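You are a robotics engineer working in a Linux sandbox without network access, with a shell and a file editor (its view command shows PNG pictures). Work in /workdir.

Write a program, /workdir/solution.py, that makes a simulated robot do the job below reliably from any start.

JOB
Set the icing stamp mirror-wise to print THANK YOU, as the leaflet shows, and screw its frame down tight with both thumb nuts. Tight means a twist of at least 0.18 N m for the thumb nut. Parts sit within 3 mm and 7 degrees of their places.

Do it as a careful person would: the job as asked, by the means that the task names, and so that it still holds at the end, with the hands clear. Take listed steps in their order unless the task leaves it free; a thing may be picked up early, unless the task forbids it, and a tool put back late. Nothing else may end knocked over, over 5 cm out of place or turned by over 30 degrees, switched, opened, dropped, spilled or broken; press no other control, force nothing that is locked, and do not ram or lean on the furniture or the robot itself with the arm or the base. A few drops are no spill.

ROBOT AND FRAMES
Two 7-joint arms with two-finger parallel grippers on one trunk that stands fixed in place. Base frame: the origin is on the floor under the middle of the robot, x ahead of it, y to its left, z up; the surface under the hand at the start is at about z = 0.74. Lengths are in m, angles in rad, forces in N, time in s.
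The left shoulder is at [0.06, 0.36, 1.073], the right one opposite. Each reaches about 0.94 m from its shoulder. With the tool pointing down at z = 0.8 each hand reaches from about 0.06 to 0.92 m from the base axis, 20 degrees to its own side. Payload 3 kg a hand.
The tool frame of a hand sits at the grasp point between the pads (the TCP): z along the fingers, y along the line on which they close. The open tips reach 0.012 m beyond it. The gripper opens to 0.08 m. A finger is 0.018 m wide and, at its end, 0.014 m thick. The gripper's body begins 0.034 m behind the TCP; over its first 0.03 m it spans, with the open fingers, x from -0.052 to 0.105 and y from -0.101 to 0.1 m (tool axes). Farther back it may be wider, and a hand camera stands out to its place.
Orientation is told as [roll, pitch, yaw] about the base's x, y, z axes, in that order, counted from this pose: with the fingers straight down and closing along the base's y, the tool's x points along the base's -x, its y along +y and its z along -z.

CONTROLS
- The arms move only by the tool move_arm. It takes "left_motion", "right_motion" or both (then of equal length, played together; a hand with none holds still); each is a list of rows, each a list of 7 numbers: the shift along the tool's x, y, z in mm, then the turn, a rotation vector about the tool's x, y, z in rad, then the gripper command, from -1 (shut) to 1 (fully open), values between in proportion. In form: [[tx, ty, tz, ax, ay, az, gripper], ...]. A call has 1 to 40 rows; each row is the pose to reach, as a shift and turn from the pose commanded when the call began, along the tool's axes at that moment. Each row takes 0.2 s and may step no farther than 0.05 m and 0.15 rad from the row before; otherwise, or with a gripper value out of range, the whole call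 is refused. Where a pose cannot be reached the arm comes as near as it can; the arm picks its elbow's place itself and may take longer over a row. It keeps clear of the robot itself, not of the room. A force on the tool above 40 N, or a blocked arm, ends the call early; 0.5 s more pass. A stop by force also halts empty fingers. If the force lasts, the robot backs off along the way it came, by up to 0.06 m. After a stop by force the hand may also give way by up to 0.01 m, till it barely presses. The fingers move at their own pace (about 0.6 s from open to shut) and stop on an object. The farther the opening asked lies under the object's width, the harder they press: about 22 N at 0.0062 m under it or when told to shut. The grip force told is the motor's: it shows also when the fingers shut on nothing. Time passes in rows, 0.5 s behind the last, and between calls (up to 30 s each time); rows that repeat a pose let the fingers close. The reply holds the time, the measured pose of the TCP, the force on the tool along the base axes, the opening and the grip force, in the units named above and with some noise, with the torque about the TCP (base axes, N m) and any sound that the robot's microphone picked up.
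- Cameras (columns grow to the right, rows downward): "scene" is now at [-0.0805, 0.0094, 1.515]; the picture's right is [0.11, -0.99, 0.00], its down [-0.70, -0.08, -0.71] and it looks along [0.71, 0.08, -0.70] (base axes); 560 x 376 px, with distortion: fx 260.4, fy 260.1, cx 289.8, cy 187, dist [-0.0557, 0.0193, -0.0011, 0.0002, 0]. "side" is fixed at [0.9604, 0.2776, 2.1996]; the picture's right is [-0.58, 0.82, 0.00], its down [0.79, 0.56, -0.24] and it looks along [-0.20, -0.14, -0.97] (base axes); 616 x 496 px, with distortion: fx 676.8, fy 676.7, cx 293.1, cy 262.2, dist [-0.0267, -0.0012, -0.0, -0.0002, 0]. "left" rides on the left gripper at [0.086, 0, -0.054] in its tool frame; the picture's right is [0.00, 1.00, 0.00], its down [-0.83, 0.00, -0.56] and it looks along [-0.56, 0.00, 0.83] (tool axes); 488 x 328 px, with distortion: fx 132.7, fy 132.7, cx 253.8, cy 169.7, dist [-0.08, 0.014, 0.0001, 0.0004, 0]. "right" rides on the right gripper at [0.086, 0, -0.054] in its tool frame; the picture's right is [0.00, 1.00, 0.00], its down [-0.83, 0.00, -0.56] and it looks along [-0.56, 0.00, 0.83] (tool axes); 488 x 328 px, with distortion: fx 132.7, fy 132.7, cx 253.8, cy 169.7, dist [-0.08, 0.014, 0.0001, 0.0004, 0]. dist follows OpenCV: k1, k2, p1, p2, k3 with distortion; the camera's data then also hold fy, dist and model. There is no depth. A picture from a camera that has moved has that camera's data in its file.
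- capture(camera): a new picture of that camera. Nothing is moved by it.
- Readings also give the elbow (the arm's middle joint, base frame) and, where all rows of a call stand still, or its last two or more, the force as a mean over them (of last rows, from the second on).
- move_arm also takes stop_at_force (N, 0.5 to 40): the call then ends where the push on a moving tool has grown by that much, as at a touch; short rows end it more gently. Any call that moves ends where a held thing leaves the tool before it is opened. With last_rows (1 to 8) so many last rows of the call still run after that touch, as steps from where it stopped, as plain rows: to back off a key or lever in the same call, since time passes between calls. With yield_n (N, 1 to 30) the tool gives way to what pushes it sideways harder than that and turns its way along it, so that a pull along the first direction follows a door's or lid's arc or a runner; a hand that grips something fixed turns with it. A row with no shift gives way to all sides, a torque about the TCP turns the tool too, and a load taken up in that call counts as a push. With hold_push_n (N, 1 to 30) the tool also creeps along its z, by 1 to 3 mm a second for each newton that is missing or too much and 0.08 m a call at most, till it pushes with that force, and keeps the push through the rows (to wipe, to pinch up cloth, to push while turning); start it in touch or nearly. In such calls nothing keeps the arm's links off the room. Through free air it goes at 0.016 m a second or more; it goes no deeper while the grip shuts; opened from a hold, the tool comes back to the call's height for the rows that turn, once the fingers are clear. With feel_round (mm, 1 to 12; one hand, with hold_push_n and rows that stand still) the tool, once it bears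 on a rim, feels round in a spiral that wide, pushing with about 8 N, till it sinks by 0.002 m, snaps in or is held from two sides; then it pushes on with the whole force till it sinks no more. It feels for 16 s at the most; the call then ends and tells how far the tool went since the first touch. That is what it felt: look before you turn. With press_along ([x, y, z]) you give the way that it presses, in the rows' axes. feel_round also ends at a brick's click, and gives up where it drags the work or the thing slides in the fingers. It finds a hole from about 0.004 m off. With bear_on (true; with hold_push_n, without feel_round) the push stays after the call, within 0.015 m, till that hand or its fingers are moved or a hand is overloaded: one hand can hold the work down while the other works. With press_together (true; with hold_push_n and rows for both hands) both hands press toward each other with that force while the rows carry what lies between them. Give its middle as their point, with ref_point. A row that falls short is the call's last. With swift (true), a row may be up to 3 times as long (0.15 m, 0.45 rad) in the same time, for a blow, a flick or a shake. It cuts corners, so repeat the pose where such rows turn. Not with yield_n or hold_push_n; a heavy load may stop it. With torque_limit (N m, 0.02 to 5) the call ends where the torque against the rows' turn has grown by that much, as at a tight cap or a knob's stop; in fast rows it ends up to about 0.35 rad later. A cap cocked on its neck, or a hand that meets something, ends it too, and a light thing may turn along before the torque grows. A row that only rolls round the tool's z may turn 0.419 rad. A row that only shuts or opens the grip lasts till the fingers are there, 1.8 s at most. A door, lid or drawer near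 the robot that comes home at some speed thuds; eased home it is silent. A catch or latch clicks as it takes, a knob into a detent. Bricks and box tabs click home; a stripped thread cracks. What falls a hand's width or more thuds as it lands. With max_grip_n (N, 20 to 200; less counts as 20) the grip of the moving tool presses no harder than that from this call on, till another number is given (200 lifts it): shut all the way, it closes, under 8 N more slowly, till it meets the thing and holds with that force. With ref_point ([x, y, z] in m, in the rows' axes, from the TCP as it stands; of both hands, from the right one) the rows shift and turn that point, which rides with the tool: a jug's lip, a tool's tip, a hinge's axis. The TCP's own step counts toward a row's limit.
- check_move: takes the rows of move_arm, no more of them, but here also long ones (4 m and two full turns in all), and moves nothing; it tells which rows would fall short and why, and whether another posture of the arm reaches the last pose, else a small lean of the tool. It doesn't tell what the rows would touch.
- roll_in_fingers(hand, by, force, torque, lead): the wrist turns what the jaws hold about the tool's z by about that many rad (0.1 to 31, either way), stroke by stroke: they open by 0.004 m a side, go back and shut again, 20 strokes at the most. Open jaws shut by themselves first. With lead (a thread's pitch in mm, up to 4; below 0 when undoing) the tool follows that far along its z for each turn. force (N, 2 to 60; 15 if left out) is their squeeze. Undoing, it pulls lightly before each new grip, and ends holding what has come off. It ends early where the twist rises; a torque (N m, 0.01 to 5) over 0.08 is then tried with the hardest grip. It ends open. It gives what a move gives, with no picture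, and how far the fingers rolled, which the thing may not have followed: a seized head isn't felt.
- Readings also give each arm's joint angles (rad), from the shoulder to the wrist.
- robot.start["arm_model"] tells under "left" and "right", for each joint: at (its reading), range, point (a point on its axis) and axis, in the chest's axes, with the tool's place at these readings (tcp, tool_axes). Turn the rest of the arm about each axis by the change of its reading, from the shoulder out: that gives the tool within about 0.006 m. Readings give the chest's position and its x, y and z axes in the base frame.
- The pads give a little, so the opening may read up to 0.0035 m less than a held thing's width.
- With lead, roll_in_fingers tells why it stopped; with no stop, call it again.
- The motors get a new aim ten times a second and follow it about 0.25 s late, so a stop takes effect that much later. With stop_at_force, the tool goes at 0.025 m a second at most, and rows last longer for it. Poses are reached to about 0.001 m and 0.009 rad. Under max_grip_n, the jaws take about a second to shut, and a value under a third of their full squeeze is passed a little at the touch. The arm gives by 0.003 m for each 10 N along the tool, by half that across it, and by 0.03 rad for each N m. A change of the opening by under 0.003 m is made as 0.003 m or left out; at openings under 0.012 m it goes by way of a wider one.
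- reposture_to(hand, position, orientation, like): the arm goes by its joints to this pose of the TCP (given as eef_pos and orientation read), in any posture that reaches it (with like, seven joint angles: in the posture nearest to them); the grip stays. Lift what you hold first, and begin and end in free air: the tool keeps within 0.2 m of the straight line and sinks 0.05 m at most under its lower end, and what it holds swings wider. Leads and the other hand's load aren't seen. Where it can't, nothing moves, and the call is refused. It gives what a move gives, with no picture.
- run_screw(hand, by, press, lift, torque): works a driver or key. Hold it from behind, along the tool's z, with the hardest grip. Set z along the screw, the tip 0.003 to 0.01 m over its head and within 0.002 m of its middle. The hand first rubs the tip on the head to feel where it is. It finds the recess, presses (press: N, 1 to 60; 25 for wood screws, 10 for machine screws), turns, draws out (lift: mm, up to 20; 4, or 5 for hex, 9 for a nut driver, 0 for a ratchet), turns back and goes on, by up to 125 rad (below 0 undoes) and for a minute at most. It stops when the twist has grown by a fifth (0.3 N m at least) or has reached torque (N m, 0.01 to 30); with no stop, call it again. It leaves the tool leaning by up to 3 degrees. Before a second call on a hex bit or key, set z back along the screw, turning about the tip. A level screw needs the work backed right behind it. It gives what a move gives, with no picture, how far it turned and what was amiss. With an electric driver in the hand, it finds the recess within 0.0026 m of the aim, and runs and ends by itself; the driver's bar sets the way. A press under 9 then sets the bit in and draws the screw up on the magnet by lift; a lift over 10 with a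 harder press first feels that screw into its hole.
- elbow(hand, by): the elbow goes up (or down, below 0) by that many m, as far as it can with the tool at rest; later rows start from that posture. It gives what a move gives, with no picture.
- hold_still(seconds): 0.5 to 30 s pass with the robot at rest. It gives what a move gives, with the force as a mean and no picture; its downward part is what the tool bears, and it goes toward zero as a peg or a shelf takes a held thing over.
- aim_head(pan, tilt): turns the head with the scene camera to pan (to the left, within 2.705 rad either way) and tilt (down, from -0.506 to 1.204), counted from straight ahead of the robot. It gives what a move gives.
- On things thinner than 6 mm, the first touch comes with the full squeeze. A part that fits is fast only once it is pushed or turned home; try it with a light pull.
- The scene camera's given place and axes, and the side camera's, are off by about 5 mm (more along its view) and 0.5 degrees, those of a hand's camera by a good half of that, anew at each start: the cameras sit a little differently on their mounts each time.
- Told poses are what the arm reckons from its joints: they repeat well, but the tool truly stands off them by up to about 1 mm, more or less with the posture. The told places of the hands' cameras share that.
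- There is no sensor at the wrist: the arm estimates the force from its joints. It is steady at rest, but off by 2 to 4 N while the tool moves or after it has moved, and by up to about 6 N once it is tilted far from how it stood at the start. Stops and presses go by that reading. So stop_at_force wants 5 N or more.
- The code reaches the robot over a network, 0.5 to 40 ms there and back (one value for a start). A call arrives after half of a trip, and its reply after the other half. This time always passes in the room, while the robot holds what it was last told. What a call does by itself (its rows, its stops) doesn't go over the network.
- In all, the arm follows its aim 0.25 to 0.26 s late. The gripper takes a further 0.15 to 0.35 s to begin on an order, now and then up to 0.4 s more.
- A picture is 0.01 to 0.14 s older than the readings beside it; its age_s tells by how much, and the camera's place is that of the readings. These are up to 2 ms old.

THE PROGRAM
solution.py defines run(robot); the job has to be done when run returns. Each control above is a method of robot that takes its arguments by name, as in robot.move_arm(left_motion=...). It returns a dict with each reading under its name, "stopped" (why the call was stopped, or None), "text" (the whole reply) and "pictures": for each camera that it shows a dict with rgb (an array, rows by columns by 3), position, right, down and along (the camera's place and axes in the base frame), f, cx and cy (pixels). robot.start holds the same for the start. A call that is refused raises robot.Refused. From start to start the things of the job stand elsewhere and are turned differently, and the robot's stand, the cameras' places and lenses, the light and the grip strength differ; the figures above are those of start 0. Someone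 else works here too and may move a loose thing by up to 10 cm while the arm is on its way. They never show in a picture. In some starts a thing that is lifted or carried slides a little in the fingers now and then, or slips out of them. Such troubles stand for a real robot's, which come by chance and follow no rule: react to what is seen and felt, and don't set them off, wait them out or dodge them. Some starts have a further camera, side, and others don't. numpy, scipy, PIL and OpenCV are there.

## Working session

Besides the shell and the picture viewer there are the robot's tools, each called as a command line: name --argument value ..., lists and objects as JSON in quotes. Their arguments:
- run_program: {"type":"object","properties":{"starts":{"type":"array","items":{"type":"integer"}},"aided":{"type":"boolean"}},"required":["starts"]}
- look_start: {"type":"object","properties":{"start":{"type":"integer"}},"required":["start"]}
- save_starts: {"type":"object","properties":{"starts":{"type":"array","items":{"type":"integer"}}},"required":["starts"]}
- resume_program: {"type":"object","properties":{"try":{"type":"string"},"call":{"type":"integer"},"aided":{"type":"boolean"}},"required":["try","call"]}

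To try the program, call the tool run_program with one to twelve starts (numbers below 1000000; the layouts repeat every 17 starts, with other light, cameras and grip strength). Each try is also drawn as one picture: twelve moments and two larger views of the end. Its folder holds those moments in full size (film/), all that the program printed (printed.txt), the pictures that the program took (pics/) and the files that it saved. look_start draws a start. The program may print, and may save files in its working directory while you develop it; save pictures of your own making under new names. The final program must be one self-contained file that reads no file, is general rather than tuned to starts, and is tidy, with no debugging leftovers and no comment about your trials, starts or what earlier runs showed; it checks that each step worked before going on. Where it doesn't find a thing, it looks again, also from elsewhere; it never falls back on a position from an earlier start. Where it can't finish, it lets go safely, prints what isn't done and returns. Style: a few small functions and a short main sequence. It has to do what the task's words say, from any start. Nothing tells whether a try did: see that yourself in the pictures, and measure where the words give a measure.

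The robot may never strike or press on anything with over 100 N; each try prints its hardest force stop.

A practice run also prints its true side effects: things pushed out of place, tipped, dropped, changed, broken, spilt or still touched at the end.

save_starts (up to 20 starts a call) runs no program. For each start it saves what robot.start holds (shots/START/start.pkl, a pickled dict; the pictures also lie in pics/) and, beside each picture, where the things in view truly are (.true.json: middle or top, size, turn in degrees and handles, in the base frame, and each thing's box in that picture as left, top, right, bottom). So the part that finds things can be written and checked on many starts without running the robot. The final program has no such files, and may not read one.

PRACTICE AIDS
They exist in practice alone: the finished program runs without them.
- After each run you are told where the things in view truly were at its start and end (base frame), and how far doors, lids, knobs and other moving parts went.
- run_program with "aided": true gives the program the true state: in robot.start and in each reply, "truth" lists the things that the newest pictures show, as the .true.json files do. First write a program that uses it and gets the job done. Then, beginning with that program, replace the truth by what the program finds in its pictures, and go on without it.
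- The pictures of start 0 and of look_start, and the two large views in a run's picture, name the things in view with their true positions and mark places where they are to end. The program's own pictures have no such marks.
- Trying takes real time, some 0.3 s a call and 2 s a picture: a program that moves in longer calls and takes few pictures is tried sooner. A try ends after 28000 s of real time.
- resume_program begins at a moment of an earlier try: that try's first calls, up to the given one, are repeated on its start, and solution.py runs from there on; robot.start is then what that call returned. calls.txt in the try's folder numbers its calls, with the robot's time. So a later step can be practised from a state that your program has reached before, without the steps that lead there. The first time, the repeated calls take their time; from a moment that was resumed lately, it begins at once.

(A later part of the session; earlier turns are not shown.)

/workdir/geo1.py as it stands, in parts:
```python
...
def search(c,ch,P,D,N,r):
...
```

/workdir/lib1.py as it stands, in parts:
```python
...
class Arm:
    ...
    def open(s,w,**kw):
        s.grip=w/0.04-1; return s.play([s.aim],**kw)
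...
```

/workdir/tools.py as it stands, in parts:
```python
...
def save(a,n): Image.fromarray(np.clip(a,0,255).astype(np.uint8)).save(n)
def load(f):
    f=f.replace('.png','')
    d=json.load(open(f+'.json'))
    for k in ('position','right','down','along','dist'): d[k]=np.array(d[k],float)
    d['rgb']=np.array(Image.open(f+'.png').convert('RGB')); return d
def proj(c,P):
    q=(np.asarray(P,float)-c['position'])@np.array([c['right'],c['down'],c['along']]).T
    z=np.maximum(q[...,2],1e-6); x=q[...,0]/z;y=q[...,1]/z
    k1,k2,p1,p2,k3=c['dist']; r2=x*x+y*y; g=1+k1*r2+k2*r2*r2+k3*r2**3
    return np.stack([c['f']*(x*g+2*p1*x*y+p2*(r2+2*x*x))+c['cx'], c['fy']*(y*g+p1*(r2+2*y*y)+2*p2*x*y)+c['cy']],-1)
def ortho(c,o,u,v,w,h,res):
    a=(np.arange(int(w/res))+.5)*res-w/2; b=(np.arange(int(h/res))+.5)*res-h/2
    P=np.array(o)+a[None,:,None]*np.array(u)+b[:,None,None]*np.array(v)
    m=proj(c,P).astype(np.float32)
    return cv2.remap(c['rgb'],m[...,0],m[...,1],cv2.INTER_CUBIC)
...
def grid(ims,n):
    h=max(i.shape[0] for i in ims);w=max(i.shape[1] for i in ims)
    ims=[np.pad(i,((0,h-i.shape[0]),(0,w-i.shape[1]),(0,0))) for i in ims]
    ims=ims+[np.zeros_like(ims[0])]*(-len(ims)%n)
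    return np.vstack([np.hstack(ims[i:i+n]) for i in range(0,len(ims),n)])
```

```bash
cd /workdir; cat tools.py; ls runs/043_start106/pics | sort -n | grep png | head -80 | tr '\n' ' '; cat runs/043_start106/pics/$(ls runs/043_start106/pics | sort -n | grep json | sed -n 10p)
```

```text
import pickle, json, numpy as np, cv2
from PIL import Image
def up(a,k): return cv2.resize(a,None,fx=k,fy=k,interpolation=cv2.INTER_CUBIC)
def save(a,n): Image.fromarray(np.clip(a,0,255).astype(np.uint8)).save(n)
def load(f):
    f=f.replace('.png','')
    d=json.load(open(f+'.json'))
    for k in ('position','right','down','along','dist'): d[k]=np.array(d[k],float)
    d['rgb']=np.array(Image.open(f+'.png').convert('RGB')); return d
def proj(c,P):
    q=(np.asarray(P,float)-c['position'])@np.array([c['right'],c['down'],c['along']]).T
    z=np.maximum(q[...,2],1e-6); x=q[...,0]/z;y=q[...,1]/z
    k1,k2,p1,p2,k3=c['dist']; r2=x*x+y*y; g=1+k1*r2+k2*r2*r2+k3*r2**3
    return np.stack([c['f']*(x*g+2*p1*x*y+p2*(r2+2*x*x))+c['cx'], c['fy']*(y*g+p1*(r2+2*y*y)+2*p2*x*y)+c['cy']],-1)
def ortho(c,o,u,v,w,h,res):
    a=(np.arange(int(w/res))+.5)*res-w/2; b=(np.arange(int(h/res))+.5)*res-h/2
    P=np.array(o)+a[None,:,None]*np.array(u)+b[:,None,None]*np.array(v)
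    m=proj(c,P).astype(np.float32)
    return cv2.remap(c['rgb'],m[...,0],m[...,1],cv2.INTER_CUBIC)
def top(c,o,w,h,res): return ortho(c,o,[0,-1,0],[-1,0,0],w,h,res)
import glob
def pics(run,cam=''): return [load(f) for f in sorted(glob.glob(f'runs/{run}/pics/*{cam}.png')) if '/000_' not in f]
def grid(ims,n):
    h=max(i.shape[0] for i in ims);w=max(i.shape[1] for i in ims)
    ims=[np.pad(i,((0,h-i.shape[0]),(0,w-i.shape[1]),(0,0))) for i in ims]
    ims=ims+[np.zeros_like(ims[0])]*(-len(ims)%n)
    return np.vstack([np.hstack(ims[i:i+n]) for i in range(0,len(ims),n)])
000_left.png 000_right.png 000_scene.png 000_side.png 003_left.png 008_right.png 012_right.png 016_right.png 021_right.png 026_right.png 035_left.png 039_left.png 044_left.png 049_left.png 058_right.png 064_right.png 066_right.png 069_right.png 071_right.png 073_right.png 081_right.png 084_right.png 088_right.png 091_right.png 100_left.png 102_left.png 105_left.png 107_left.png 114_left.png 117_left.png 121_left.png 124_left.png 127_left.png 130_left.png 133_left.png 147_left.png 151_left.png 155_left.png 173_left.png 180_left.png 183_left.png 187_left.png 191_left.png 206_left.png 216_left.png 218_left.png 223_left.png 229_left.png 238_left.png 245_right.png 248_right.png 250_right.png 258_right.png 281_right.png 290_right.png 293_right.png 297_right.png 318_left.png 323_left.png 326_left.png 337_left.png 347_left.png 357_left.png 365_right.png 369_right.png 371_right.png 375_right.png 378_right.png 382_right.png 393_right.png 400_right.png 405_left.png 411_left.png 415_left.png 431_left.png 435_left.png 437_left.png 452_right.png 461_right.png 464_right.png {"position": [0.7957, 0.0137, 0.8889], "right": [0.4526, -0.8916, 0.0009], "down": [-0.7387, -0.3744, 0.5605], "along": [-0.4995, -0.2544, -0.8281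], "f": 132.7, "cx": 253.8, "cy": 169.7, "fy": 132.7, "dist": [-0.08, 0.014, 0.0001, 0.0004, 0], "model": "radial", "age_s": 0.046}
```

```bash
cd /workdir; cat > t30.py <<'E'
from tools import *
import re
def files(run):
    return sorted([f for f in glob.glob(f'runs/{run}/pics/*.png') if '/000_' not in f],key=lambda f:int(re.search(r'/(\d+)_[a-z]+\.png',f).group(1)))
rows=[]
for run,o,yaw in (('043_start106',[0.760,-0.011],-99),('043_start111',[0.755,0.097],-94),('043_start108',[0.753,-0.022],-92),('043_start107',[0.756,0.015],-94)):
    a=np.radians(yaw); u=np.array([np.cos(a),np.sin(a),0]); v=-np.array([-np.sin(a),np.cos(a),0])
    fs=files(run)[-34:]
    best=[]
    for f in fs:
        c=load(f); P=np.array([*o,0.795])
        px=proj(c,P+np.array([s*0.06*u+t*0.035*v for s in(-1,1) for t in(-1,1)]))
        if (px[:,1]<205).all() and (px[:,1]>0).all() and (px[:,0]>0).all() and (px[:,0]<488).all():
            best.append((cv2.contourArea(np.float32(px[[0,1,3,2]])),f))
    best.sort(reverse=True)
    for _,f in best[:2]:
        im=ortho(load(f),[*o,0.795],u,v,0.15,0.085,0.00022)
        cv2.putText(im,run+' '+f.split('/')[-1],(5,15),0,0.5,(255,255,0),1)
        rows.append(im)
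save(grid(rows,2),'v/sym.png')
E
python t30.py
```

```text
Traceback (most recent call last):
  File "/workdir/t30.py", line 20, in <module>
    save(grid(rows,2),'v/sym.png')
         ~~~~^^^^^^^^
  File "/workdir/tools.py", line 24, in grid
    h=max(i.shape[0] for i in ims);w=max(i.shape[1] for i in ims)
ValueError: max() iterable argument is empty
```

View /workdir/v/sym.png

```text
The path /workdir/v/sym.png does not exist. Please provide a valid path.
```

```bash
cd /workdir; sed -i 's/\[-34:\]/[-60:]/; s/<205/<240/' t30.py; python t30.py
```

```text
(no output)
```

View /workdir/v/sym.png

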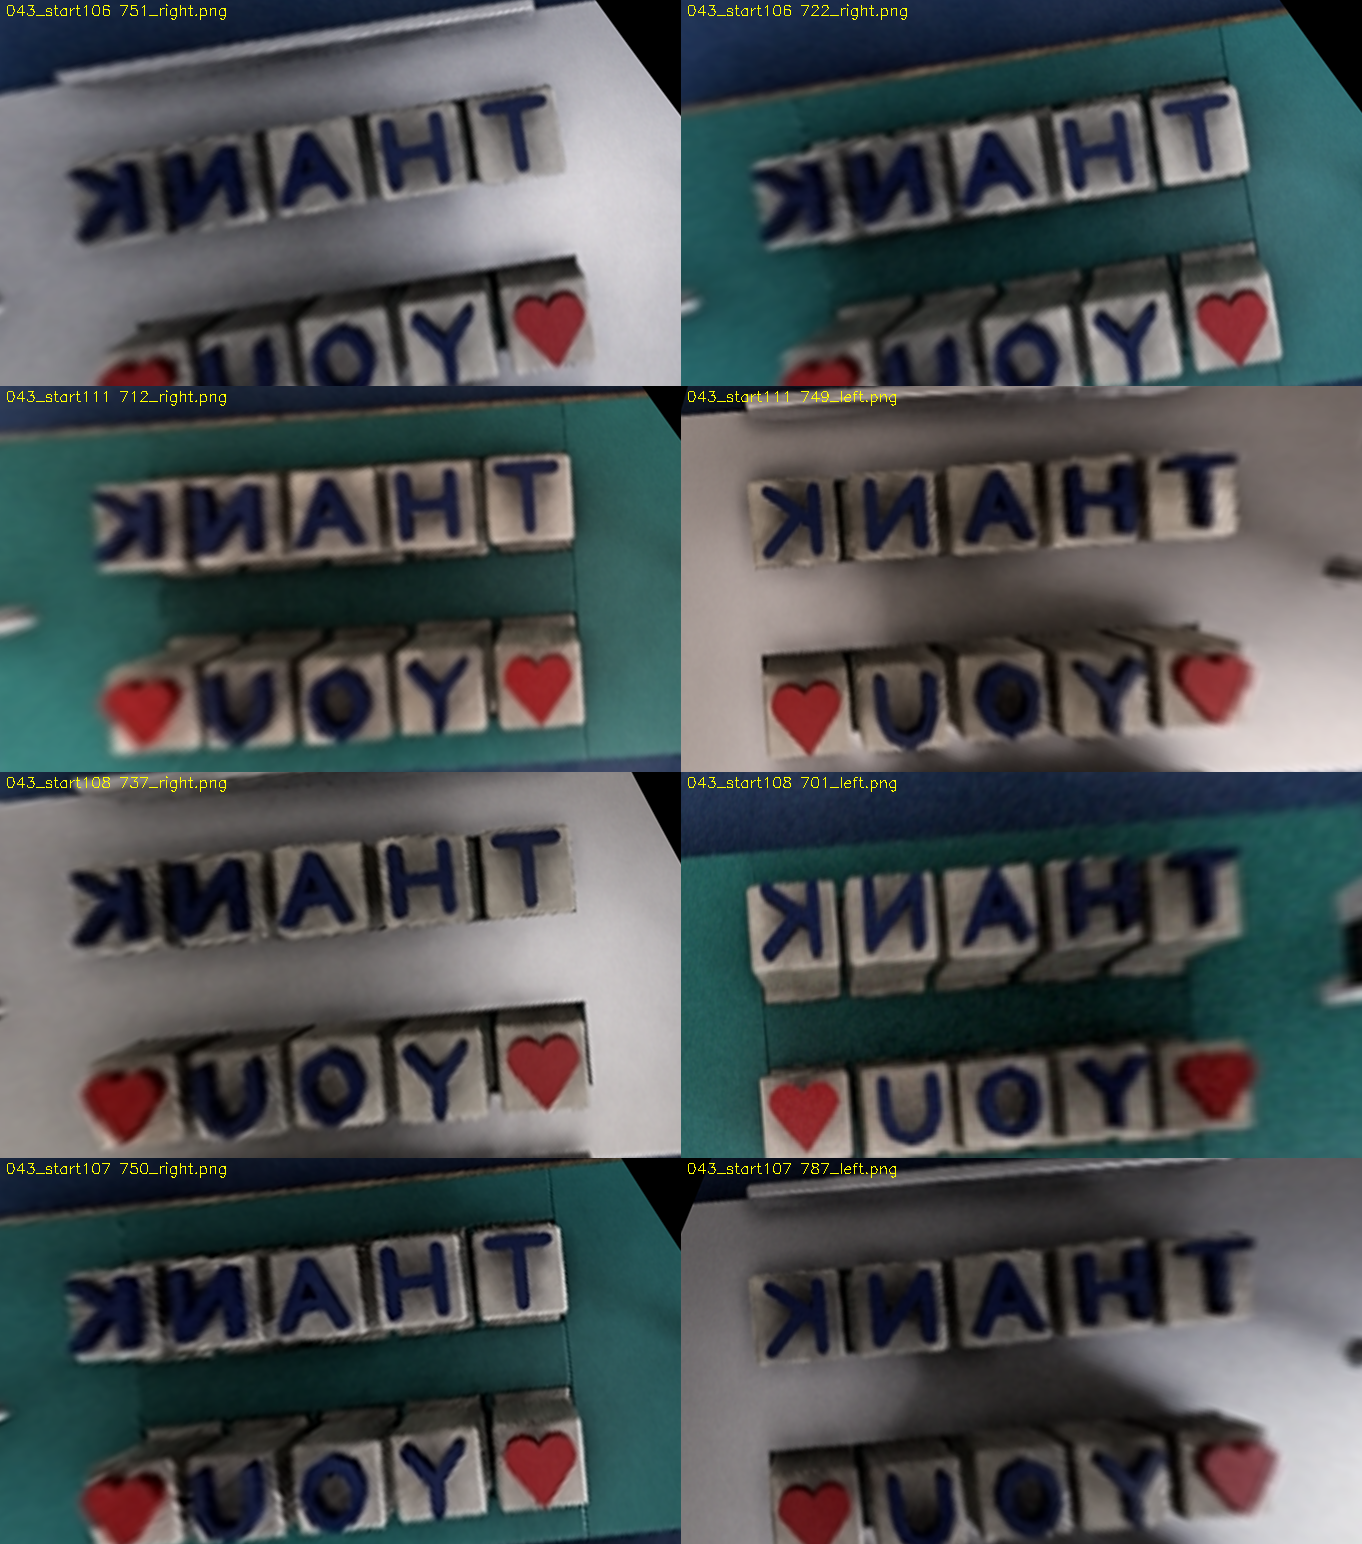

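run_program --starts '[112,113,114,115,116]' --aided false

```text
start 112: the program ran to its end; ended at 1837 s after 1021 calls; force stops 0; side effects: none; picture: runs/044_start112/film.png
truly, at the start (base frame, m): stamp block middle [0.741, 0.042, 0.771], turned -98.0 degrees; letter t tile middle [0.706, 0.197, 0.764], turned -10.0 degrees; letter h tile middle [0.838, -0.006, 0.764], turned 70.0 degrees; letter a tile middle [0.891, -0.163, 0.75], turned 43.0 degrees; letter n tile middle [0.712, -0.121, 0.764], turned -106.0 degrees; letter k tile middle [0.82, 0.268, 0.764], turned -17.0 degrees; heart tile middle [0.651, -0.226, 0.764], turned 91.0 degrees; letter y tile middle [0.635, -0.144, 0.764], turned -83.0 degrees; letter o tile middle [0.549, 0.252, 0.764], turned -135.0 degrees; letter u tile middle [0.697, -0.335, 0.752], turned 68.0 degrees; heart tile middle [0.618, 0.266, 0.764], turned -5.0 degrees; stamp frame middle [0.608, 0.017, 0.771], turned -92.0 degrees; thumb nut middle [0.75, 0.307, 0.757], turned -178.0 degrees; thumb nut middle [0.829, -0.119, 0.757], turned -141.0 degrees; frame rest middle [0.608, 0.017, 0.758], turned -92.0 degrees; blue prep board middle [0.703, 0.014, 0.746], turned -92.0 degrees
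truly, at the end (base frame, m): stamp block middle [0.746, 0.039, 0.771], turned -101.0 degrees; letter t tile middle [0.759, -0.01, 0.784], turned -101.0 degrees; letter h tile middle [0.763, 0.012, 0.784], turned 79.0 degrees; letter a tile middle [0.767, 0.035, 0.784], turned -101.0 degrees; letter n tile middle [0.772, 0.057, 0.784], turned 79.0 degrees; letter k tile middle [0.776, 0.08, 0.784], turned -101.0 degrees; heart tile middle [0.716, -0.002, 0.784], turned -101.0 degrees; letter y tile middle [0.72, 0.021, 0.784], turned -101.0 degrees; letter o tile middle [0.725, 0.043, 0.784], turned 79.0 degrees; letter u tile middle [0.729, 0.066, 0.784], turned -101.0 degrees; heart tile middle [0.734, 0.088, 0.784], turned -101.0 degrees; stamp frame middle [0.747, 0.04, 0.784], turned -101.0 degrees; thumb nut middle [0.764, 0.131, 0.785], turned 61.0 degrees; thumb nut middle [0.728, -0.053, 0.785], turned -35.0 degrees; door lever middle [0.389, 0.622, 1.021], turned to -0.0 degrees (shut 0.0, open 40.0)
truly, parts that move: door lever turns from 0 (shut) to 40 (open) degrees: -0 at the start, -0 to -0 on the way, -0 at the end
Done: the stamp is set and screwed down.

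start 113: the program ran to its end; ended at 1890 s after 977 calls; force stops 0; side effects: none; picture: runs/044_start113/film.png
truly, at the start (base frame, m): stamp block middle [0.77, 0.09, 0.771], turned -91.0 degrees; letter t tile middle [0.521, 0.373, 0.751], turned -120.0 degrees; letter h tile middle [0.663, -0.202, 0.764], turned -2.0 degrees; letter a tile middle [0.851, -0.032, 0.764], turned -19.0 degrees; letter n tile middle [0.777, 0.295, 0.764], turned 174.0 degrees; letter k tile middle [0.859, 0.038, 0.764], turned -122.0 degrees; heart tile middle [0.64, -0.054, 0.764], turned -38.0 degrees; letter y tile middle [0.519, 0.149, 0.75], turned -10.0 degrees; letter o tile middle [0.838, 0.401, 0.758], turned -39.0 degrees; letter u tile middle [0.697, -0.2, 0.764], turned -2.0 degrees; heart tile middle [0.552, 0.293, 0.764], turned -30.0 degrees; stamp frame middle [0.615, 0.093, 0.771], turned -91.0 degrees; thumb nut middle [0.666, 0.236, 0.757], turned -88.0 degrees; thumb nut middle [0.535, -0.072, 0.753], turned -58.0 degrees; frame rest middle [0.615, 0.093, 0.758], turned -91.0 degrees; blue prep board middle [0.71, 0.091, 0.746], turned -91.0 degrees
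truly, at the end (base frame, m): stamp block middle [0.772, 0.088, 0.771], turned -94.0 degrees; letter t tile middle [0.791, 0.041, 0.784], turned -94.0 degrees; letter h tile middle [0.793, 0.064, 0.784], turned -94.0 degrees; letter a tile middle [0.795, 0.087, 0.784], turned -94.0 degrees; letter n tile middle [0.796, 0.11, 0.784], turned -94.0 degrees; letter k tile middle [0.797, 0.133, 0.784], turned -94.0 degrees; heart tile middle [0.754, 0.136, 0.784], turned -94.0 degrees; letter y tile middle [0.749, 0.067, 0.784], turned -94.0 degrees; letter o tile middle [0.751, 0.09, 0.784], turned -94.0 degrees; letter u tile middle [0.752, 0.113, 0.784], turned -94.0 degrees; heart tile middle [0.748, 0.044, 0.784], turned -94.0 degrees; stamp frame middle [0.772, 0.088, 0.784], turned -93.0 degrees; thumb nut middle [0.778, 0.182, 0.785], turned -155.0 degrees; thumb nut middle [0.766, -0.006, 0.785], turned 3.0 degrees; door lever middle [0.389, 0.722, 1.021], turned to -0.0 degrees (shut 0.0, open 40.0)
truly, parts that move: door lever turns from 0 (shut) to 40 (open) degrees: -0 at the start, -0 to -0 on the way, -0 at the end
Done: the stamp is set and screwed down.

start 114: the program ran to its end; ended at 1507 s after 824 calls; force stops 0; side effects: none; picture: runs/044_start114/film.png
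truly, at the start (base frame, m): stamp block middle [0.774, 0.044, 0.771], turned 79.0 degrees; letter t tile middle [0.694, 0.238, 0.764], turned 17.0 degrees; letter h tile middle [0.838, -0.317, 0.751], turned -6.0 degrees; letter a tile middle [0.731, -0.111, 0.764], turned -30.0 degrees; letter n tile middle [0.86, 0.285, 0.764], turned 36.0 degrees; letter k tile middle [0.571, 0.19, 0.764], turned -128.0 degrees; heart tile middle [0.716, -0.168, 0.764], turned -112.0 degrees; letter y tile middle [0.574, -0.271, 0.764], turned 40.0 degrees; letter o tile middle [0.676, 0.194, 0.764], turned 69.0 degrees; letter u tile middle [0.765, -0.255, 0.764], turned -106.0 degrees; heart tile middle [0.801, 0.288, 0.764], turned -36.0 degrees; stamp frame middle [0.615, 0.007, 0.771], turned -90.0 degrees; thumb nut middle [0.569, 0.254, 0.757], turned -163.0 degrees; thumb nut middle [0.613, -0.19, 0.757], turned -146.0 degrees; frame rest middle [0.615, 0.007, 0.758], turned -90.0 degrees; blue prep board middle [0.71, 0.008, 0.746], turned -90.0 degrees
truly, at the end (base frame, m): stamp block middle [0.76, 0.047, 0.771], turned 76.0 degrees; letter t tile middle [0.771, -0.003, 0.784], turned -104.0 degrees; letter h tile middle [0.776, 0.02, 0.784], turned 76.0 degrees; letter a tile middle [0.782, 0.042, 0.784], turned -104.0 degrees; letter n tile middle [0.787, 0.064, 0.784], turned -104.0 degrees; letter k tile middle [0.793, 0.087, 0.784], turned -104.0 degrees; heart tile middle [0.728, 0.008, 0.784], turned -104.0 degrees; letter y tile middle [0.734, 0.03, 0.784], turned -104.0 degrees; letter o tile middle [0.739, 0.052, 0.784], turned -104.0 degrees; letter u tile middle [0.745, 0.075, 0.784], turned -104.0 degrees; heart tile middle [0.75, 0.097, 0.784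], turned -104.0 degrees; stamp frame middle [0.761, 0.048, 0.784], turned -104.0 degrees; thumb nut middle [0.783, 0.138, 0.785], turned 140.0 degrees; thumb nut middle [0.738, -0.044, 0.785], turned 161.0 degrees; door lever middle [0.389, 0.622, 1.021], turned to -0.0 degrees (shut 0.0, open 40.0)
truly, parts that move: door lever turns from 0 (shut) to 40 (open) degrees: -0 at the start, -0 to -0 on the way, -0 at the end
Done: the stamp is set and screwed down.

start 115: the program ran to its end; ended at 1610 s after 900 calls; force stops 0; side effects: none; picture: runs/044_start115/film.png
truly, at the start (base frame, m): stamp block middle [0.758, 0.1, 0.771], turned -90.0 degrees; letter t tile middle [0.571, 0.341, 0.764], turned -163.0 degrees; letter h tile middle [0.856, -0.179, 0.764], turned 101.0 degrees; letter a tile middle [0.768, -0.088, 0.764], turned -92.0 degrees; letter n tile middle [0.638, -0.044, 0.764], turned 66.0 degrees; letter k tile middle [0.662, 0.398, 0.764], turned 88.0 degrees; heart tile middle [0.673, -0.196, 0.764], turned -159.0 degrees; letter y tile middle [0.825, -0.048, 0.764], turned 110.0 degrees; letter o tile middle [0.62, 0.432, 0.751], turned 156.0 degrees; letter u tile middle [0.727, -0.232, 0.752], turned 28.0 degrees; heart tile middle [0.79, 0.264, 0.764], turned -70.0 degrees; stamp frame middle [0.603, 0.099, 0.771], turned -90.0 degrees; thumb nut middle [0.785, 0.323, 0.757], turned -1.0 degrees; thumb nut middle [0.704, -0.049, 0.757], turned 143.0 degrees; frame rest middle [0.603, 0.099, 0.758], turned -90.0 degrees; blue prep board middle [0.698, 0.1, 0.746], turned -90.0 degrees
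truly, at the end (base frame, m): stamp block middle [0.768, 0.094, 0.771], turned -93.0 degrees; letter t tile middle [0.787, 0.047, 0.784], turned -93.0 degrees; letter h tile middle [0.789, 0.07, 0.784], turned 87.0 degrees; letter a tile middle [0.79, 0.093, 0.784], turned -93.0 degrees; letter n tile middle [0.791, 0.116, 0.784], turned 87.0 degrees; letter k tile middle [0.792, 0.139, 0.784], turned -93.0 degrees; heart tile middle [0.743, 0.049, 0.784], turned -93.0 degrees; letter y tile middle [0.745, 0.072, 0.784], turned -93.0 degrees; letter o tile middle [0.746, 0.095, 0.784], turned -93.0 degrees; letter u tile middle [0.747, 0.118, 0.784], turned -93.0 degrees; heart tile middle [0.748, 0.141, 0.784], turned -93.0 degrees; stamp frame middle [0.768, 0.095, 0.784], turned -93.0 degrees; thumb nut middle [0.773, 0.188, 0.785], turned -51.0 degrees; thumb nut middle [0.763, 0.0, 0.785], turned 94.0 degrees; door lever middle [0.389, 0.722, 1.021], turned to -0.0 degrees (shut 0.0, open 40.0)
truly, parts that move: door lever turns from 0 (shut) to 40 (open) degrees: -0 at the start, -0 to -0 on the way, -0 at the end
Done: the stamp is set and screwed down.

start 116: the program ran to its end; ended at 1694 s after 950 calls; force stops 0; side effects: none; picture: runs/044_start116/film.png
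truly, at the start (base frame, m): stamp block middle [0.779, 0.104, 0.771], turned -91.0 degrees; letter t tile middle [0.838, 0.395, 0.764], turned 72.0 degrees; letter h tile middle [0.873, 0.178, 0.764], turned -74.0 degrees; letter a tile middle [0.802, -0.127, 0.764], turned 114.0 degrees; letter n tile middle [0.623, 0.311, 0.764], turned -174.0 degrees; letter k tile middle [0.863, 0.232, 0.764], turned 26.0 degrees; heart tile middle [0.852, -0.09, 0.764], turned 94.0 degrees; letter y tile middle [0.751, -0.088, 0.764], turned 177.0 degrees; letter o tile middle [0.786, 0.273, 0.764], turned 40.0 degrees; letter u tile middle [0.695, -0.206, 0.758], turned 28.0 degrees; heart tile middle [0.573, 0.368, 0.764], turned 21.0 degrees; stamp frame middle [0.624, 0.108, 0.771], turned -91.0 degrees; thumb nut middle [0.552, 0.256, 0.753], turned -57.0 degrees; thumb nut middle [0.683, -0.083, 0.757], turned -71.0 degrees; frame rest middle [0.624, 0.108, 0.758], turned -91.0 degrees; blue prep board middle [0.719, 0.106, 0.746], turned -91.0 degrees
truly, at the end (base frame, m): stamp block middle [0.761, 0.107, 0.771], turned -93.0 degrees; letter t tile middle [0.78, 0.06, 0.784], turned -93.0 degrees; letter h tile middle [0.782, 0.083, 0.784], turned 87.0 degrees; letter a tile middle [0.782, 0.106, 0.784], turned -93.0 degrees; letter n tile middle [0.784, 0.129, 0.784], turned -93.0 degrees; letter k tile middle [0.785, 0.152, 0.784], turned -93.0 degrees; heart tile middle [0.741, 0.154, 0.784], turned -93.0 degrees; letter y tile middle [0.738, 0.085, 0.784], turned -93.0 degrees; letter o tile middle [0.739, 0.108, 0.784], turned 87.0 degrees; letter u tile middle [0.74, 0.131, 0.784], turned -93.0 degrees; heart tile middle [0.737, 0.062, 0.784], turned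 -93.0 degrees; stamp frame middle [0.761, 0.107, 0.784], turned -92.0 degrees; thumb nut middle [0.765, 0.201, 0.785], turned 118.0 degrees; thumb nut middle [0.756, 0.013, 0.785], turned -111.0 degrees; door lever middle [0.389, 0.722, 1.021], turned to -0.0 degrees (shut 0.0, open 40.0)
truly, parts that move: door lever turns from 0 (shut) to 40 (open) degrees: -0 at the start, -0 to -0 on the way, -0 at the end
Done: the stamp is set and screwed down.
```

```bash
cd /workdir; cat > t31.py <<'E'
import numpy as np
# start: block, T H A N K, heart Y O U heart, frame, nut, nut   (x, y in mm, turn in degrees)
D={
106:"760 -11 -99;775 -59 -99;778 -37 81;782 -14 -99;785 9 81;789 31 -99;731 -53 -99;735 -30 -99;738 -7 81;742 15 -99;745 38 -99;761 -10 -99;774 82 0;746 -104 0",
107:"756 15 -94;775 -33 -94;777 -10 -94;778 13 -94;780 36 -94;781 59 -94;731 -30 -94;733 -7 -94;734 16 86;736 39 -94;737 62 -94;756 15 -94;762 109 0;750 -79 0",
108:"753 -22 -92;774 -69 -92;775 -46 88;776 -23 -92;776 0 88;777 23 -92;730 -67 -92;731 -44 -92;732 -21 -92;732 2 -92;733 25 -92;754 -23 -91;756 72 0;751 -116 0",
109:"769 102 -94;788 54 -94;790 77 86;792 100 -94;793 123 -94;795 146 -94;745 57 -94;746 80 -94;748 103 86;749 126 -94;751 149 -94;769 101 -94;776 195 0;763 8 0",
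110:"757 52 -94;776 5 -94;778 27 86;780 50 -94;781 73 -94;782 96 -94;732 8 -94;734 31 -94;736 53 86;737 76 -94;739 99 -94;758 52 -94;764 146 0;751 -42 0",
111:"755 97 -94;774 50 -94;776 73 -94;778 96 -94;779 119 -94;781 142 -94;730 53 -94;732 76 -94;733 99 -94;735 122 -94;737 145 -94;756 98 -94;762 191 0;749 4 0",
112:"746 39 -101;759 -10 -101;763 12 79;767 35 -101;772 57 79;776 80 -101;716 -2 -101;720 21 -101;725 43 79;729 66 -101;734 88 -101;747 40 -101;764 131 0;728 -53 0",
113:"772 88 -94;791 41 -94;793 64 -94;795 87 -94;796 110 -94;797 133 -94;748 44 -94;749 67 -94;751 90 -94;752 113 -94;754 136 -94;772 88 -93;778 182 0;766 -6 0",
114:"760 47 -104;771 -3 -104;776 20 76;782 42 -104;787 64 -104;793 87 -104;728 8 -104;734 30 -104;739 52 -104;745 75 -104;750 97 -104;761 48 -104;783 138 0;738 -44 0",
115:"768 94 -93;787 47 -93;789 70 87;790 93 -93;791 116 87;792 139 -93;743 49 -93;745 72 -93;746 95 -93;747 118 -93;748 141 -93;768 95 -93;773 188 0;763 0 0",
116:"761 107 -93;780 60 -93;782 83 87;782 106 -93;784 129 -93;785 152 -93;737 62 -93;738 85 -93;739 108 87;740 131 -93;741 154 -93;761 107 -92;765 201 0;756 13 0"}
want=np.array([[46-23*k,22] for k in range(5)]+[[46-23*k,-22] for k in range(5)]+[[0,0],[-94,0],[94,0]])
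for s,t in D.items():
    a=np.array([[float(v) for v in r.split()] for r in t.split(';')]); b=np.radians(a[0,2])
    R=np.array([[np.cos(b),-np.sin(b)],[np.sin(b),np.cos(b)]])
    e=np.linalg.norm((a[1:,:2]-a[0,:2])@R-want,axis=1)
    d=a[1:12,2]-a[0,2]; d[[1,3,7]]=(d[[1,3,7]]+90)%180-90
    print(s,'worst mm %.1f'%e.max(),'worst deg',abs(d).max())
E
python t31.py
python - <<'E'
from PIL import Image, ImageDraw
import glob,re
o=Image.new('RGB',(610*2,410*3))
for i,s in enumerate(range(112,117)):
    fs=sorted(glob.glob(f'runs/044_start{s}/pics/*.png'),key=lambda f:int(re.search(r'/(\d+)_[a-z]+\.png',f).group(1)))
    im=Image.open(fs[-1]).resize((610,410),Image.LANCZOS)
    ImageDraw.Draw(im).text((5,5),f'{s} {fs[-1].split("/")[-1]}',fill=(255,255,0))
    o.paste(im,((i%2)*610,(i//2)*410))
o.save('chk044.png')
E
```

```text
106 worst mm 1.4 worst deg 0.0
107 worst mm 0.8 worst deg 0.0
108 worst mm 1.4 worst deg 1.0
109 worst mm 1.3 worst deg 0.0
110 worst mm 1.2 worst deg 0.0
111 worst mm 1.4 worst deg 0.0
112 worst mm 1.4 worst deg 0.0
113 worst mm 1.2 worst deg 1.0
114 worst mm 1.4 worst deg 0.0
115 worst mm 1.0 worst deg 0.0
116 worst mm 1.0 worst deg 1.0
```

View /workdir/chk044.png

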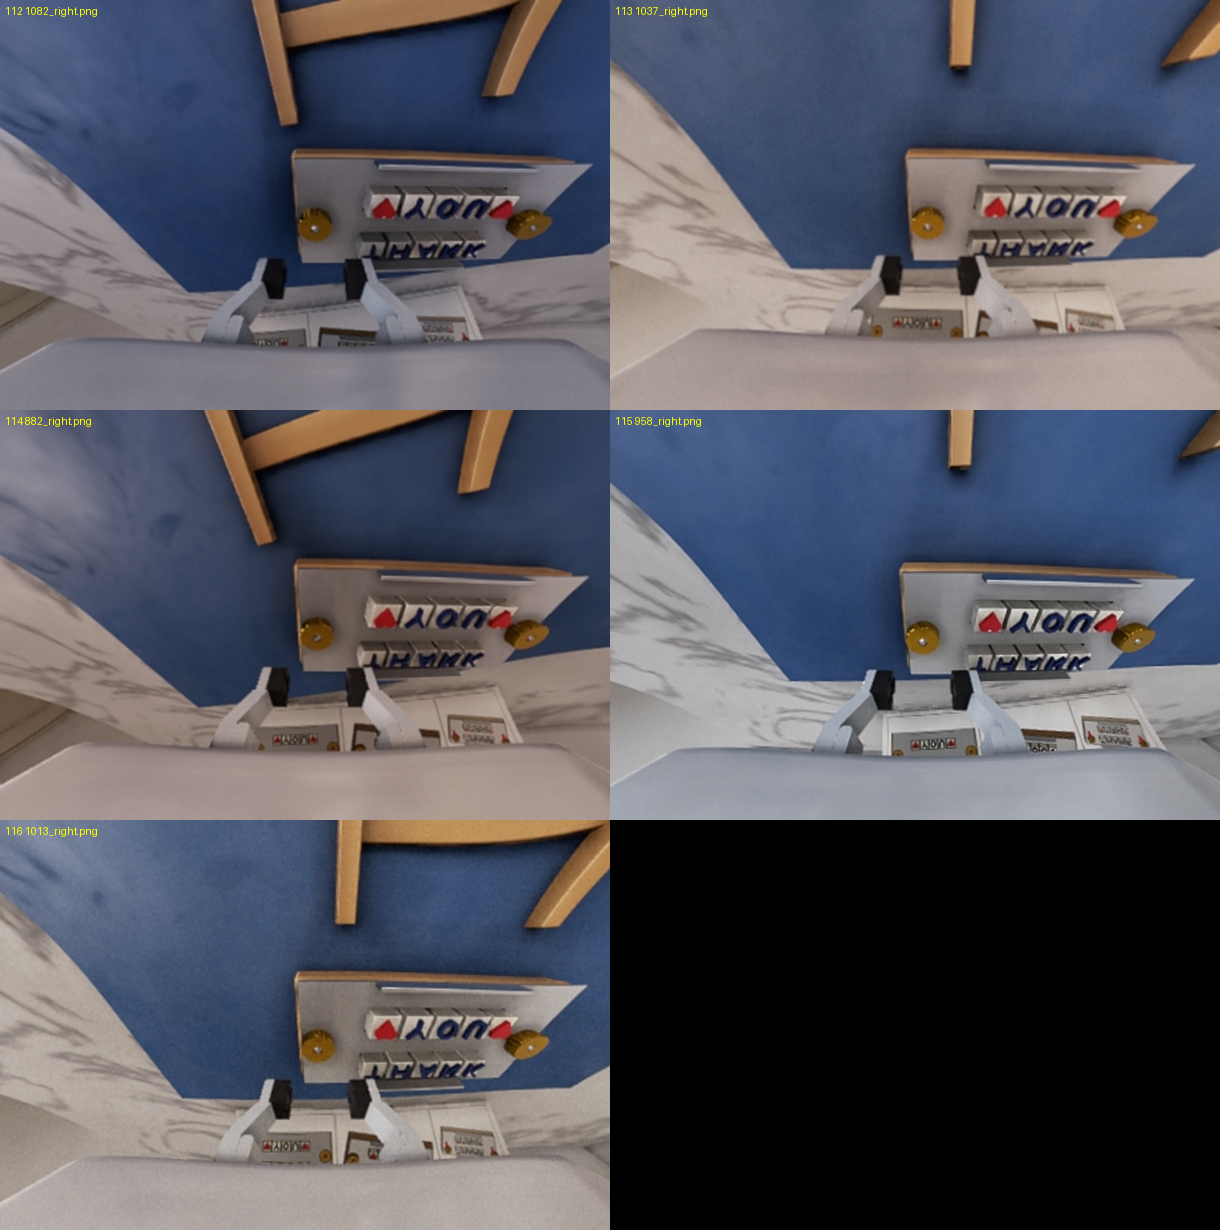

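```bash
cd /workdir; grep -n "^def \|^class \|^# ---\|    def " solution.py | sed -n 45,200p; wc -l src/*
```

```text
364:        def residuals(change):
373:def mount_error(views, poses):
378:    def residuals(change):
386:def plane(x_span, y_span, z, cell):
391:def spot_slab(views, colour, half, z):
412:def agreement(views, shape, poses, shifts=np.zeros((1, 3)), blur=0.7):
414:    def flat(pixels):
435:def directions(count):
448:def guesses(views, kind, turns, centre, shifts):
455:def best_fit(views, options, count, others):
462:def busy_spots(views):
479:def best_views(views, point, count):
481:    def distance(view):
488:def ink_mismatch(views, T):
509:def likeness(views, glyph, T):
517:def yellowness(views, T):
523:def merit(views, kind, T):
532:def best_glyph(views, turns, centre, shifts, others):
537:def recognise(views, centre, shifts, others=()):
554:# ---------------------------------------------------------------- moving
568:class Trouble(Exception):
572:class Failure(Exception):
576:def tool(position, yaw=0.0, lean=(0, 0, 0)):
580:def lean_and_yaw(T):
585:def raised(T, height=CRUISE):
592:class Arm:
595:    def __init__(self, robot, name):
603:    def call(self, control, **arguments):
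610:    def read(self, what):
614:    def at(self):
618:    def hand(self):
623:    def posture(self, T):
639:    def overreach(self, wrist):
642:    def strain(self, T):
649:    def path(self, T):
659:    def play(self, poses, **options):
671:    def go(self, T, **options):
674:    def grip(self, opening):
678:    def roll(self, by, **options):
684:    def rise(self):
691:    def mind_elbow(self):
698:    def untangle(self):
706:    def travel(self, T):
725:    def settle(self, T, tolerance=0.35 * MM):
733:    def park(self):
738:    def look(self):
742:    def look_at(self, point, yaw, beyond, height):
752:    def look_round(self, point, stations, height):
760:# ---------------------------------------------------------------- planning a pick and a place
762:class Relief:
767:    def __init__(self, boxes):
774:    def cells(self, points):
778:    def clash(self, tools, openings):
785:    def free_spots(self):
792:def skin(solid, spacing):
817:class Thing:
820:    def __init__(self, merit, kind, T):
824:    def handling(self):
828:    def fitting_holds(self):
833:def squared(thing, yaw):
845:def grasps_of(thing, relief):
869:def fitting_strain(arm, held, goals):
873:def plan_fitting(thing, grasps, goals, arms):
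882:def best_spot(thing, relief, arm, release, grasp, goals, fitters):
898:def plan_regrasp(thing, grasps, relief, goals, arms, fitters):
919:# ---------------------------------------------------------------- keeping track of the table
931:class Scene:
934:    def __init__(self, robot):
939:    def use(self, arm):
945:    def arm_on(self, side):
949:    def covered(self):
953:    def fitted_boxes(self):
956:    def boxes(self, without=None):
961:    def boxes_round(self, point, without=None):
965:    def relief(self, thing, without=None):
973:    def ground(self, point):
980:    def locate_block(self, views):
987:    def known(self, point, without=None):
992:def locate(views, shape, T, others=(), slack=FLAT):
1000:def spot_frame(views):
1002:    def fit(height, lean, slack):
1013:def overview(scene, shift):
1028:def calibrate(scene, arm):
1035:def settled(views, merit, kind, T, others):
1047:def notice(scene, views):
1065:def survey(scene, shift):
1080:def examine(scene, arm, thing):
1099:def find(scene, kind, goals):
1101:    def handiness(arm):
1105:    def promising(thing):
1108:    def rank(thing):
1127:# ---------------------------------------------------------------- the job
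1135:def seats_of(kind, seat):
1140:def take(arm, grasp):
1153:def holding(arm):
1157:def put_down(arm, thing, held, release):
1168:def after_slide(view, arm, thing, held):
1175:def fit(scene, arm, thing, held, seats):
1197:def seated(scene, thing, seats):
1204:def looks_like(views, kind, T):
1208:def check_seat(scene, arm, thing, seats):
1217:def let_go(arm):
1225:def persist(scene, attempt, *arguments):
1245:def handle(scene, thing, kind, seats, fitters):
1271:def bring(scene, kind, seat, fitters):
1282:def draw_block_near(scene):
1284:    def strain(block):
1311:def check_type(scene):
1323:def fill_pockets(scene):
1329:def set_type(scene):
1337:def hover(scene, arm, spot, opening):
1346:def lower_frame(scene, arm, held):
1361:def check_frame(scene, arm):
1373:def take_frame(scene, arm, lip):
1380:def lay_frame(scene):
1404:def stud_of(arm):
1409:def nut_gap(scene, arm):
1417:def reach_for_nut(scene, arm):
1434:def centre_on_nut(scene, arm, height, yaw):
1445:def screw_on(scene, arm):
1463:def wring(scene, arm, twist, stops, strokes):
1475:def tighten(scene, arm):
1487:def prepare(scene):
1499:def run(robot):
  115 src/a_base.py
  119 src/b_shapes.py
  317 src/c_see.py
  206 src/d_move.py
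  159 src/e_plan.py
  208 src/f_scene.py
  391 src/g_job.py
 1515 total
```

```bash
cd /workdir; sed -n 554,758p solution.py
```

```text
# ---------------------------------------------------------------- moving

CRUISE = 0.835  # With the grasp point this high, a hand and its load clear everything on the table.

# A shut hand in its tool frame.
FINGER = [box((-9.5, 9.5), (0, 14.5), (-8, 12.3)), box((-9.5, 9.5), (0, 27), (-40, -8))]
FINGERS = FINGER + placed(pose(rotation=spin(np.pi)), FINGER)
PALM = [box((-35, 35), (-102, 102), (-70, -34)), box((-54, -35), (-60, 60), (-80, -44))]
CAMERA = [box((35, 106), (-40, 40), (-85, -49))]
HAND_CORNERS = corners_of(FINGERS + PALM + CAMERA)

Posture = namedtuple("Posture", "wrist roll bend")


class Trouble(Exception):
    """A step did not work out."""


class Failure(Exception):
    """A step did not work out, however often it was tried."""


def tool(position, yaw=0.0, lean=(0, 0, 0)):
    return pose(position, rot(lean) @ spin(yaw) @ DOWN)


def lean_and_yaw(T):
    lean = swing(-UP, T[:3, 2])
    return lean, heading(rot(-lean) @ T[:3, :3] @ DOWN)


def raised(T, height=CRUISE):
    """Tool poses, lifted to where the whole hand is clear of the things on the table."""
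    lowest = carry(T, HAND_CORNERS)[..., 2].min(-1)
    lift = np.maximum(np.maximum(height - T[..., 2, 3], 0.806 - lowest), 0)
    return moved(T, np.multiply.outer(lift, UP))


class Arm:
    """One arm with its gripper and camera."""

    def __init__(self, robot, name):
        self.robot, self.name, self.side = robot, name, 1 if name == "left" else -1
        self.readings = robot.start
        self.shoulder = np.add(robot.start["chest position"], robot.start["arm_model"][name]["point"][1])
        self.eye = carry(inverse(self.at), robot.start["pictures"][name]["position"])
        self.room = 0.52 if name == "left" else 0.7  # How far the room is free to its side, at the least.
        self.aim, self.opening, self.mount = self.at, 0.08, np.zeros(6)

    def call(self, control, **arguments):
        """Works one of the robot's controls and keeps the readings."""
        try:
            self.readings = getattr(self.robot, control)(**arguments)
        except self.robot.Refused as refusal:
            raise Trouble(f"{control} was refused ({refusal})") from refusal

    def read(self, what):
        return self.readings[f"{self.name}_{what}"]

    @property
    def at(self):
        return pose(self.read("eef_pos"), Rotation.from_euler("xyz", self.read("orientation")).as_matrix() @ DOWN)

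    @property
    def hand(self):
        """The fingers and the palm as they stand."""
        fingers = [Box(moved(T, [0, np.sign(T[1, 3]) * self.read("width") / 2, 0]), half) for T, half in FINGERS]
        return placed(self.at, fingers + PALM)

    def posture(self, T):
        """The wrist's centre, the last joint's angle and the wrist's bend at tool poses, with the elbow up."""
        x, z = T[..., :3, 0], T[..., :3, 2]
        flange = T[..., :3, 3] - 0.207 * z
        forearm = flange - self.shoulder
        for _ in range(3):
            offset = unit(forearm - z * dot(forearm, z)[..., None])
            line = flange - 0.088 * offset - self.shoulder
            length = np.linalg.norm(line, axis=-1, keepdims=True)
            along, under = line / length, unit(line * line[..., 2:] / length ** 2 - UP)
            dip = 0.21 + np.arccos(np.minimum((length ** 2 + 0.0476) / (0.786 * length), 1))
            forearm = along * np.cos(dip) + under * np.sin(dip)
        roll = self.side * np.arctan2(dot(z, np.cross(offset, x)), -dot(offset, x))
        bend = dot(z, under * np.cos(dip) - along * np.sin(dip))
        return Posture(self.shoulder + line, wrap(roll + np.pi / 4) - np.pi / 4, bend)

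    def overreach(self, wrist):
        return np.maximum(np.linalg.norm(wrist - self.shoulder, axis=-1) - 0.715, 0)

    def strain(self, T):
        """How far, in about mm, tool poses lie beyond what the arm can do, or near the wall or a flip of the wrist."""
        wrist, roll, bend = self.posture(T)
        excesses = [self.overreach(wrist) / MM, (0.865 - wrist[..., 2]) / MM, 30 * (self.side * wrist[..., 1] + 0.2 - self.room),
                    100 * (abs(roll + np.pi / 4) - 2.74 + 0.3 * np.hypot(T[..., 0, 2], T[..., 1, 2])), 20 * (0.15 - bend)]
        return np.maximum(excesses, 0).sum(0)

    def path(self, T):
        """Even steps to a pose, turning the way that the last joint allows."""
        (lean, yaw), (end_lean, end_yaw) = lean_and_yaw(self.aim), lean_and_yaw(T)
        joint = self.read("joint angles")[6]
        roll = self.side * (self.posture(T).roll - joint - wrap(self.posture(self.aim).roll - joint))
        turn, shift = roll + wrap(end_yaw - yaw - roll), T[:3, 3] - self.aim[:3, 3]
        count = 1 + int(max(np.linalg.norm(shift) / 0.035, np.hypot(np.linalg.norm(end_lean - lean), turn) / 0.125))
        share = np.arange(1, count + 1)[:, None] / count
        return tool(self.aim[:3, 3] + share * shift, yaw + share[:, 0] * turn, lean + share * (end_lean - lean))

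    def play(self, poses, **options):
        """Moves through poses and tells whether it got to the last."""
        for first in range(0, len(poses), 22):
            steps = inverse(self.aim) @ poses[first:first + 22]
            rows = np.c_[steps[:, :3, 3] / MM, rotvec(steps[:, :3, :3]), np.full(len(steps), self.opening / 0.04 - 1)]
            self.call("move_arm", **{f"{self.name}_motion": rows.tolist()}, **options)
            self.aim = self.aim @ steps[-1]
            if self.readings["stopped"] or apart(self.aim, self.at) > 0.008:
                self.aim = self.at
                return False
        return True

    def go(self, T, **options):
        return self.play(self.path(T), **options)

    def grip(self, opening):
        self.opening = opening
        self.play(self.aim[None])

    def roll(self, by, **options):
        """Turns a nut with the fingers and tells whether it came to a stop."""
        self.call("roll_in_fingers", hand=self.name, by=by, lead=np.sign(by) * THREAD_PITCH, **options)
        self.aim, self.opening = self.at, self.read("width") if self.read("width") > 0.03 else 0
        return bool(self.readings["stopped"])

    def rise(self):
        if self.aim[2, 3] < CRUISE - 0.015:
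            if not self.go(raised(self.aim)) and self.readings["stopped"]:
                raise Trouble(f"the {self.name} hand was stopped as it rose: {self.readings['stopped']}")
            if apart(self.aim, self.at) > 2 * MM:
                self.aim = self.at

    def mind_elbow(self):
        """Raises an elbow that has drifted to one side. Tells for how many rows it will then keep off the wall."""
        across = unit(np.cross(UP, self.posture(self.at).wrist - self.shoulder))
        if abs(across @ (self.read("elbow") - self.shoulder)) > 0.025:
            self.call("elbow", hand=self.name, by=0.3)
        return int(np.clip((self.room - 0.11 - self.side * self.read("elbow")[1]) / 0.013, 3, 12))

    def untangle(self):
        """Goes up and then, by the joints, back to the posture that the arm had at first."""
        self.go(raised(self.aim, 0.95))
        position, orientation, like = (self.robot.start[f"{self.name}_{what}"] for what in ("eef_pos", "orientation", "joint angles"))
        with suppress(Trouble):
            self.call("reposture_to", hand=self.name, position=position, orientation=orientation, like=like)
        self.aim = self.at

    def travel(self, T):
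        """Rises, goes across to a pose in free air and comes to rest there."""
        self.rise()
        if abs(self.read("joint angles")[4]) > 2:
            self.untangle()
        poses = raised(self.path(T), 0)
        excess = self.overreach(self.posture(poses).wrist)
        poses[:, :3, 3] += unit((self.shoulder - poses[:, :3, 3]) * [1, 1, 0]) * np.maximum(excess - excess[-1], 0)[:, None]
        goal = poses[-1]
        while len(poses):
            leg, poses = np.split(poses, [self.mind_elbow()])
            if not self.play(leg if len(poses) else np.array([*leg, goal, goal])):
                reason = self.readings["stopped"]
                if not reason:
                    self.untangle()
                raise Trouble(f"the {self.name} hand did not get to its place: {reason or 'a joint was at its end'}")
        if apart(self.aim, self.at) > 2 * MM:
            self.settle(goal, 2 * MM)

    def settle(self, T, tolerance=0.35 * MM):
        """Goes the short way to a pose and makes up for the arm's small misses."""
        self.go(T)
        for _ in range(3):
            if apart(T, self.at) > tolerance:
                self.aim = self.at
                self.go(T)

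    def park(self):
        home = tool([0.59, self.side * min(self.room - 0.23, 0.4), 1.23])
        if apart(self.aim, home) > 0.02:
            self.travel(home)

    def look(self):
        picture = self.robot.capture(camera=self.name)["pictures"][self.name]
        return View(picture, carry(self.at, self.eye), self.mount, self.hand)

    def look_at(self, point, yaw, beyond, height):
        """A view from about the pose that has the grasp point a little beyond a point."""
        turn, ease = (grid.ravel() for grid in np.meshgrid(np.arange(-2, 3) * 0.25, np.arange(20)))
        spots = [*point[:2], height] + beyond * spin(yaw + turn)[:, :, 0]
        outward = unit((spots - self.shoulder) * [1, 1, 0]) * ease[:, None]
        poses = raised(tool(spots - 0.004 * outward, yaw + turn, 0.03 * np.cross(outward, UP)), 0)
        self.opening = 0.08
        self.travel(poses[np.argmin(10 * self.strain(poses) + ease + 20 * abs(turn))])
        return self.look()

    def look_round(self, point, stations, height):
        """Views of a point from several sides, each given by its turn from the arm's direction and the way beyond."""
        radial = np.arctan2(*(point - self.shoulder)[1::-1])
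        nearer = self.read("joint angles")[6] > -1.5
        return [self.look_at(point, radial - self.side * turn, beyond, height)
                for turn, beyond in (stations if nearer else stations[::-1])]
```

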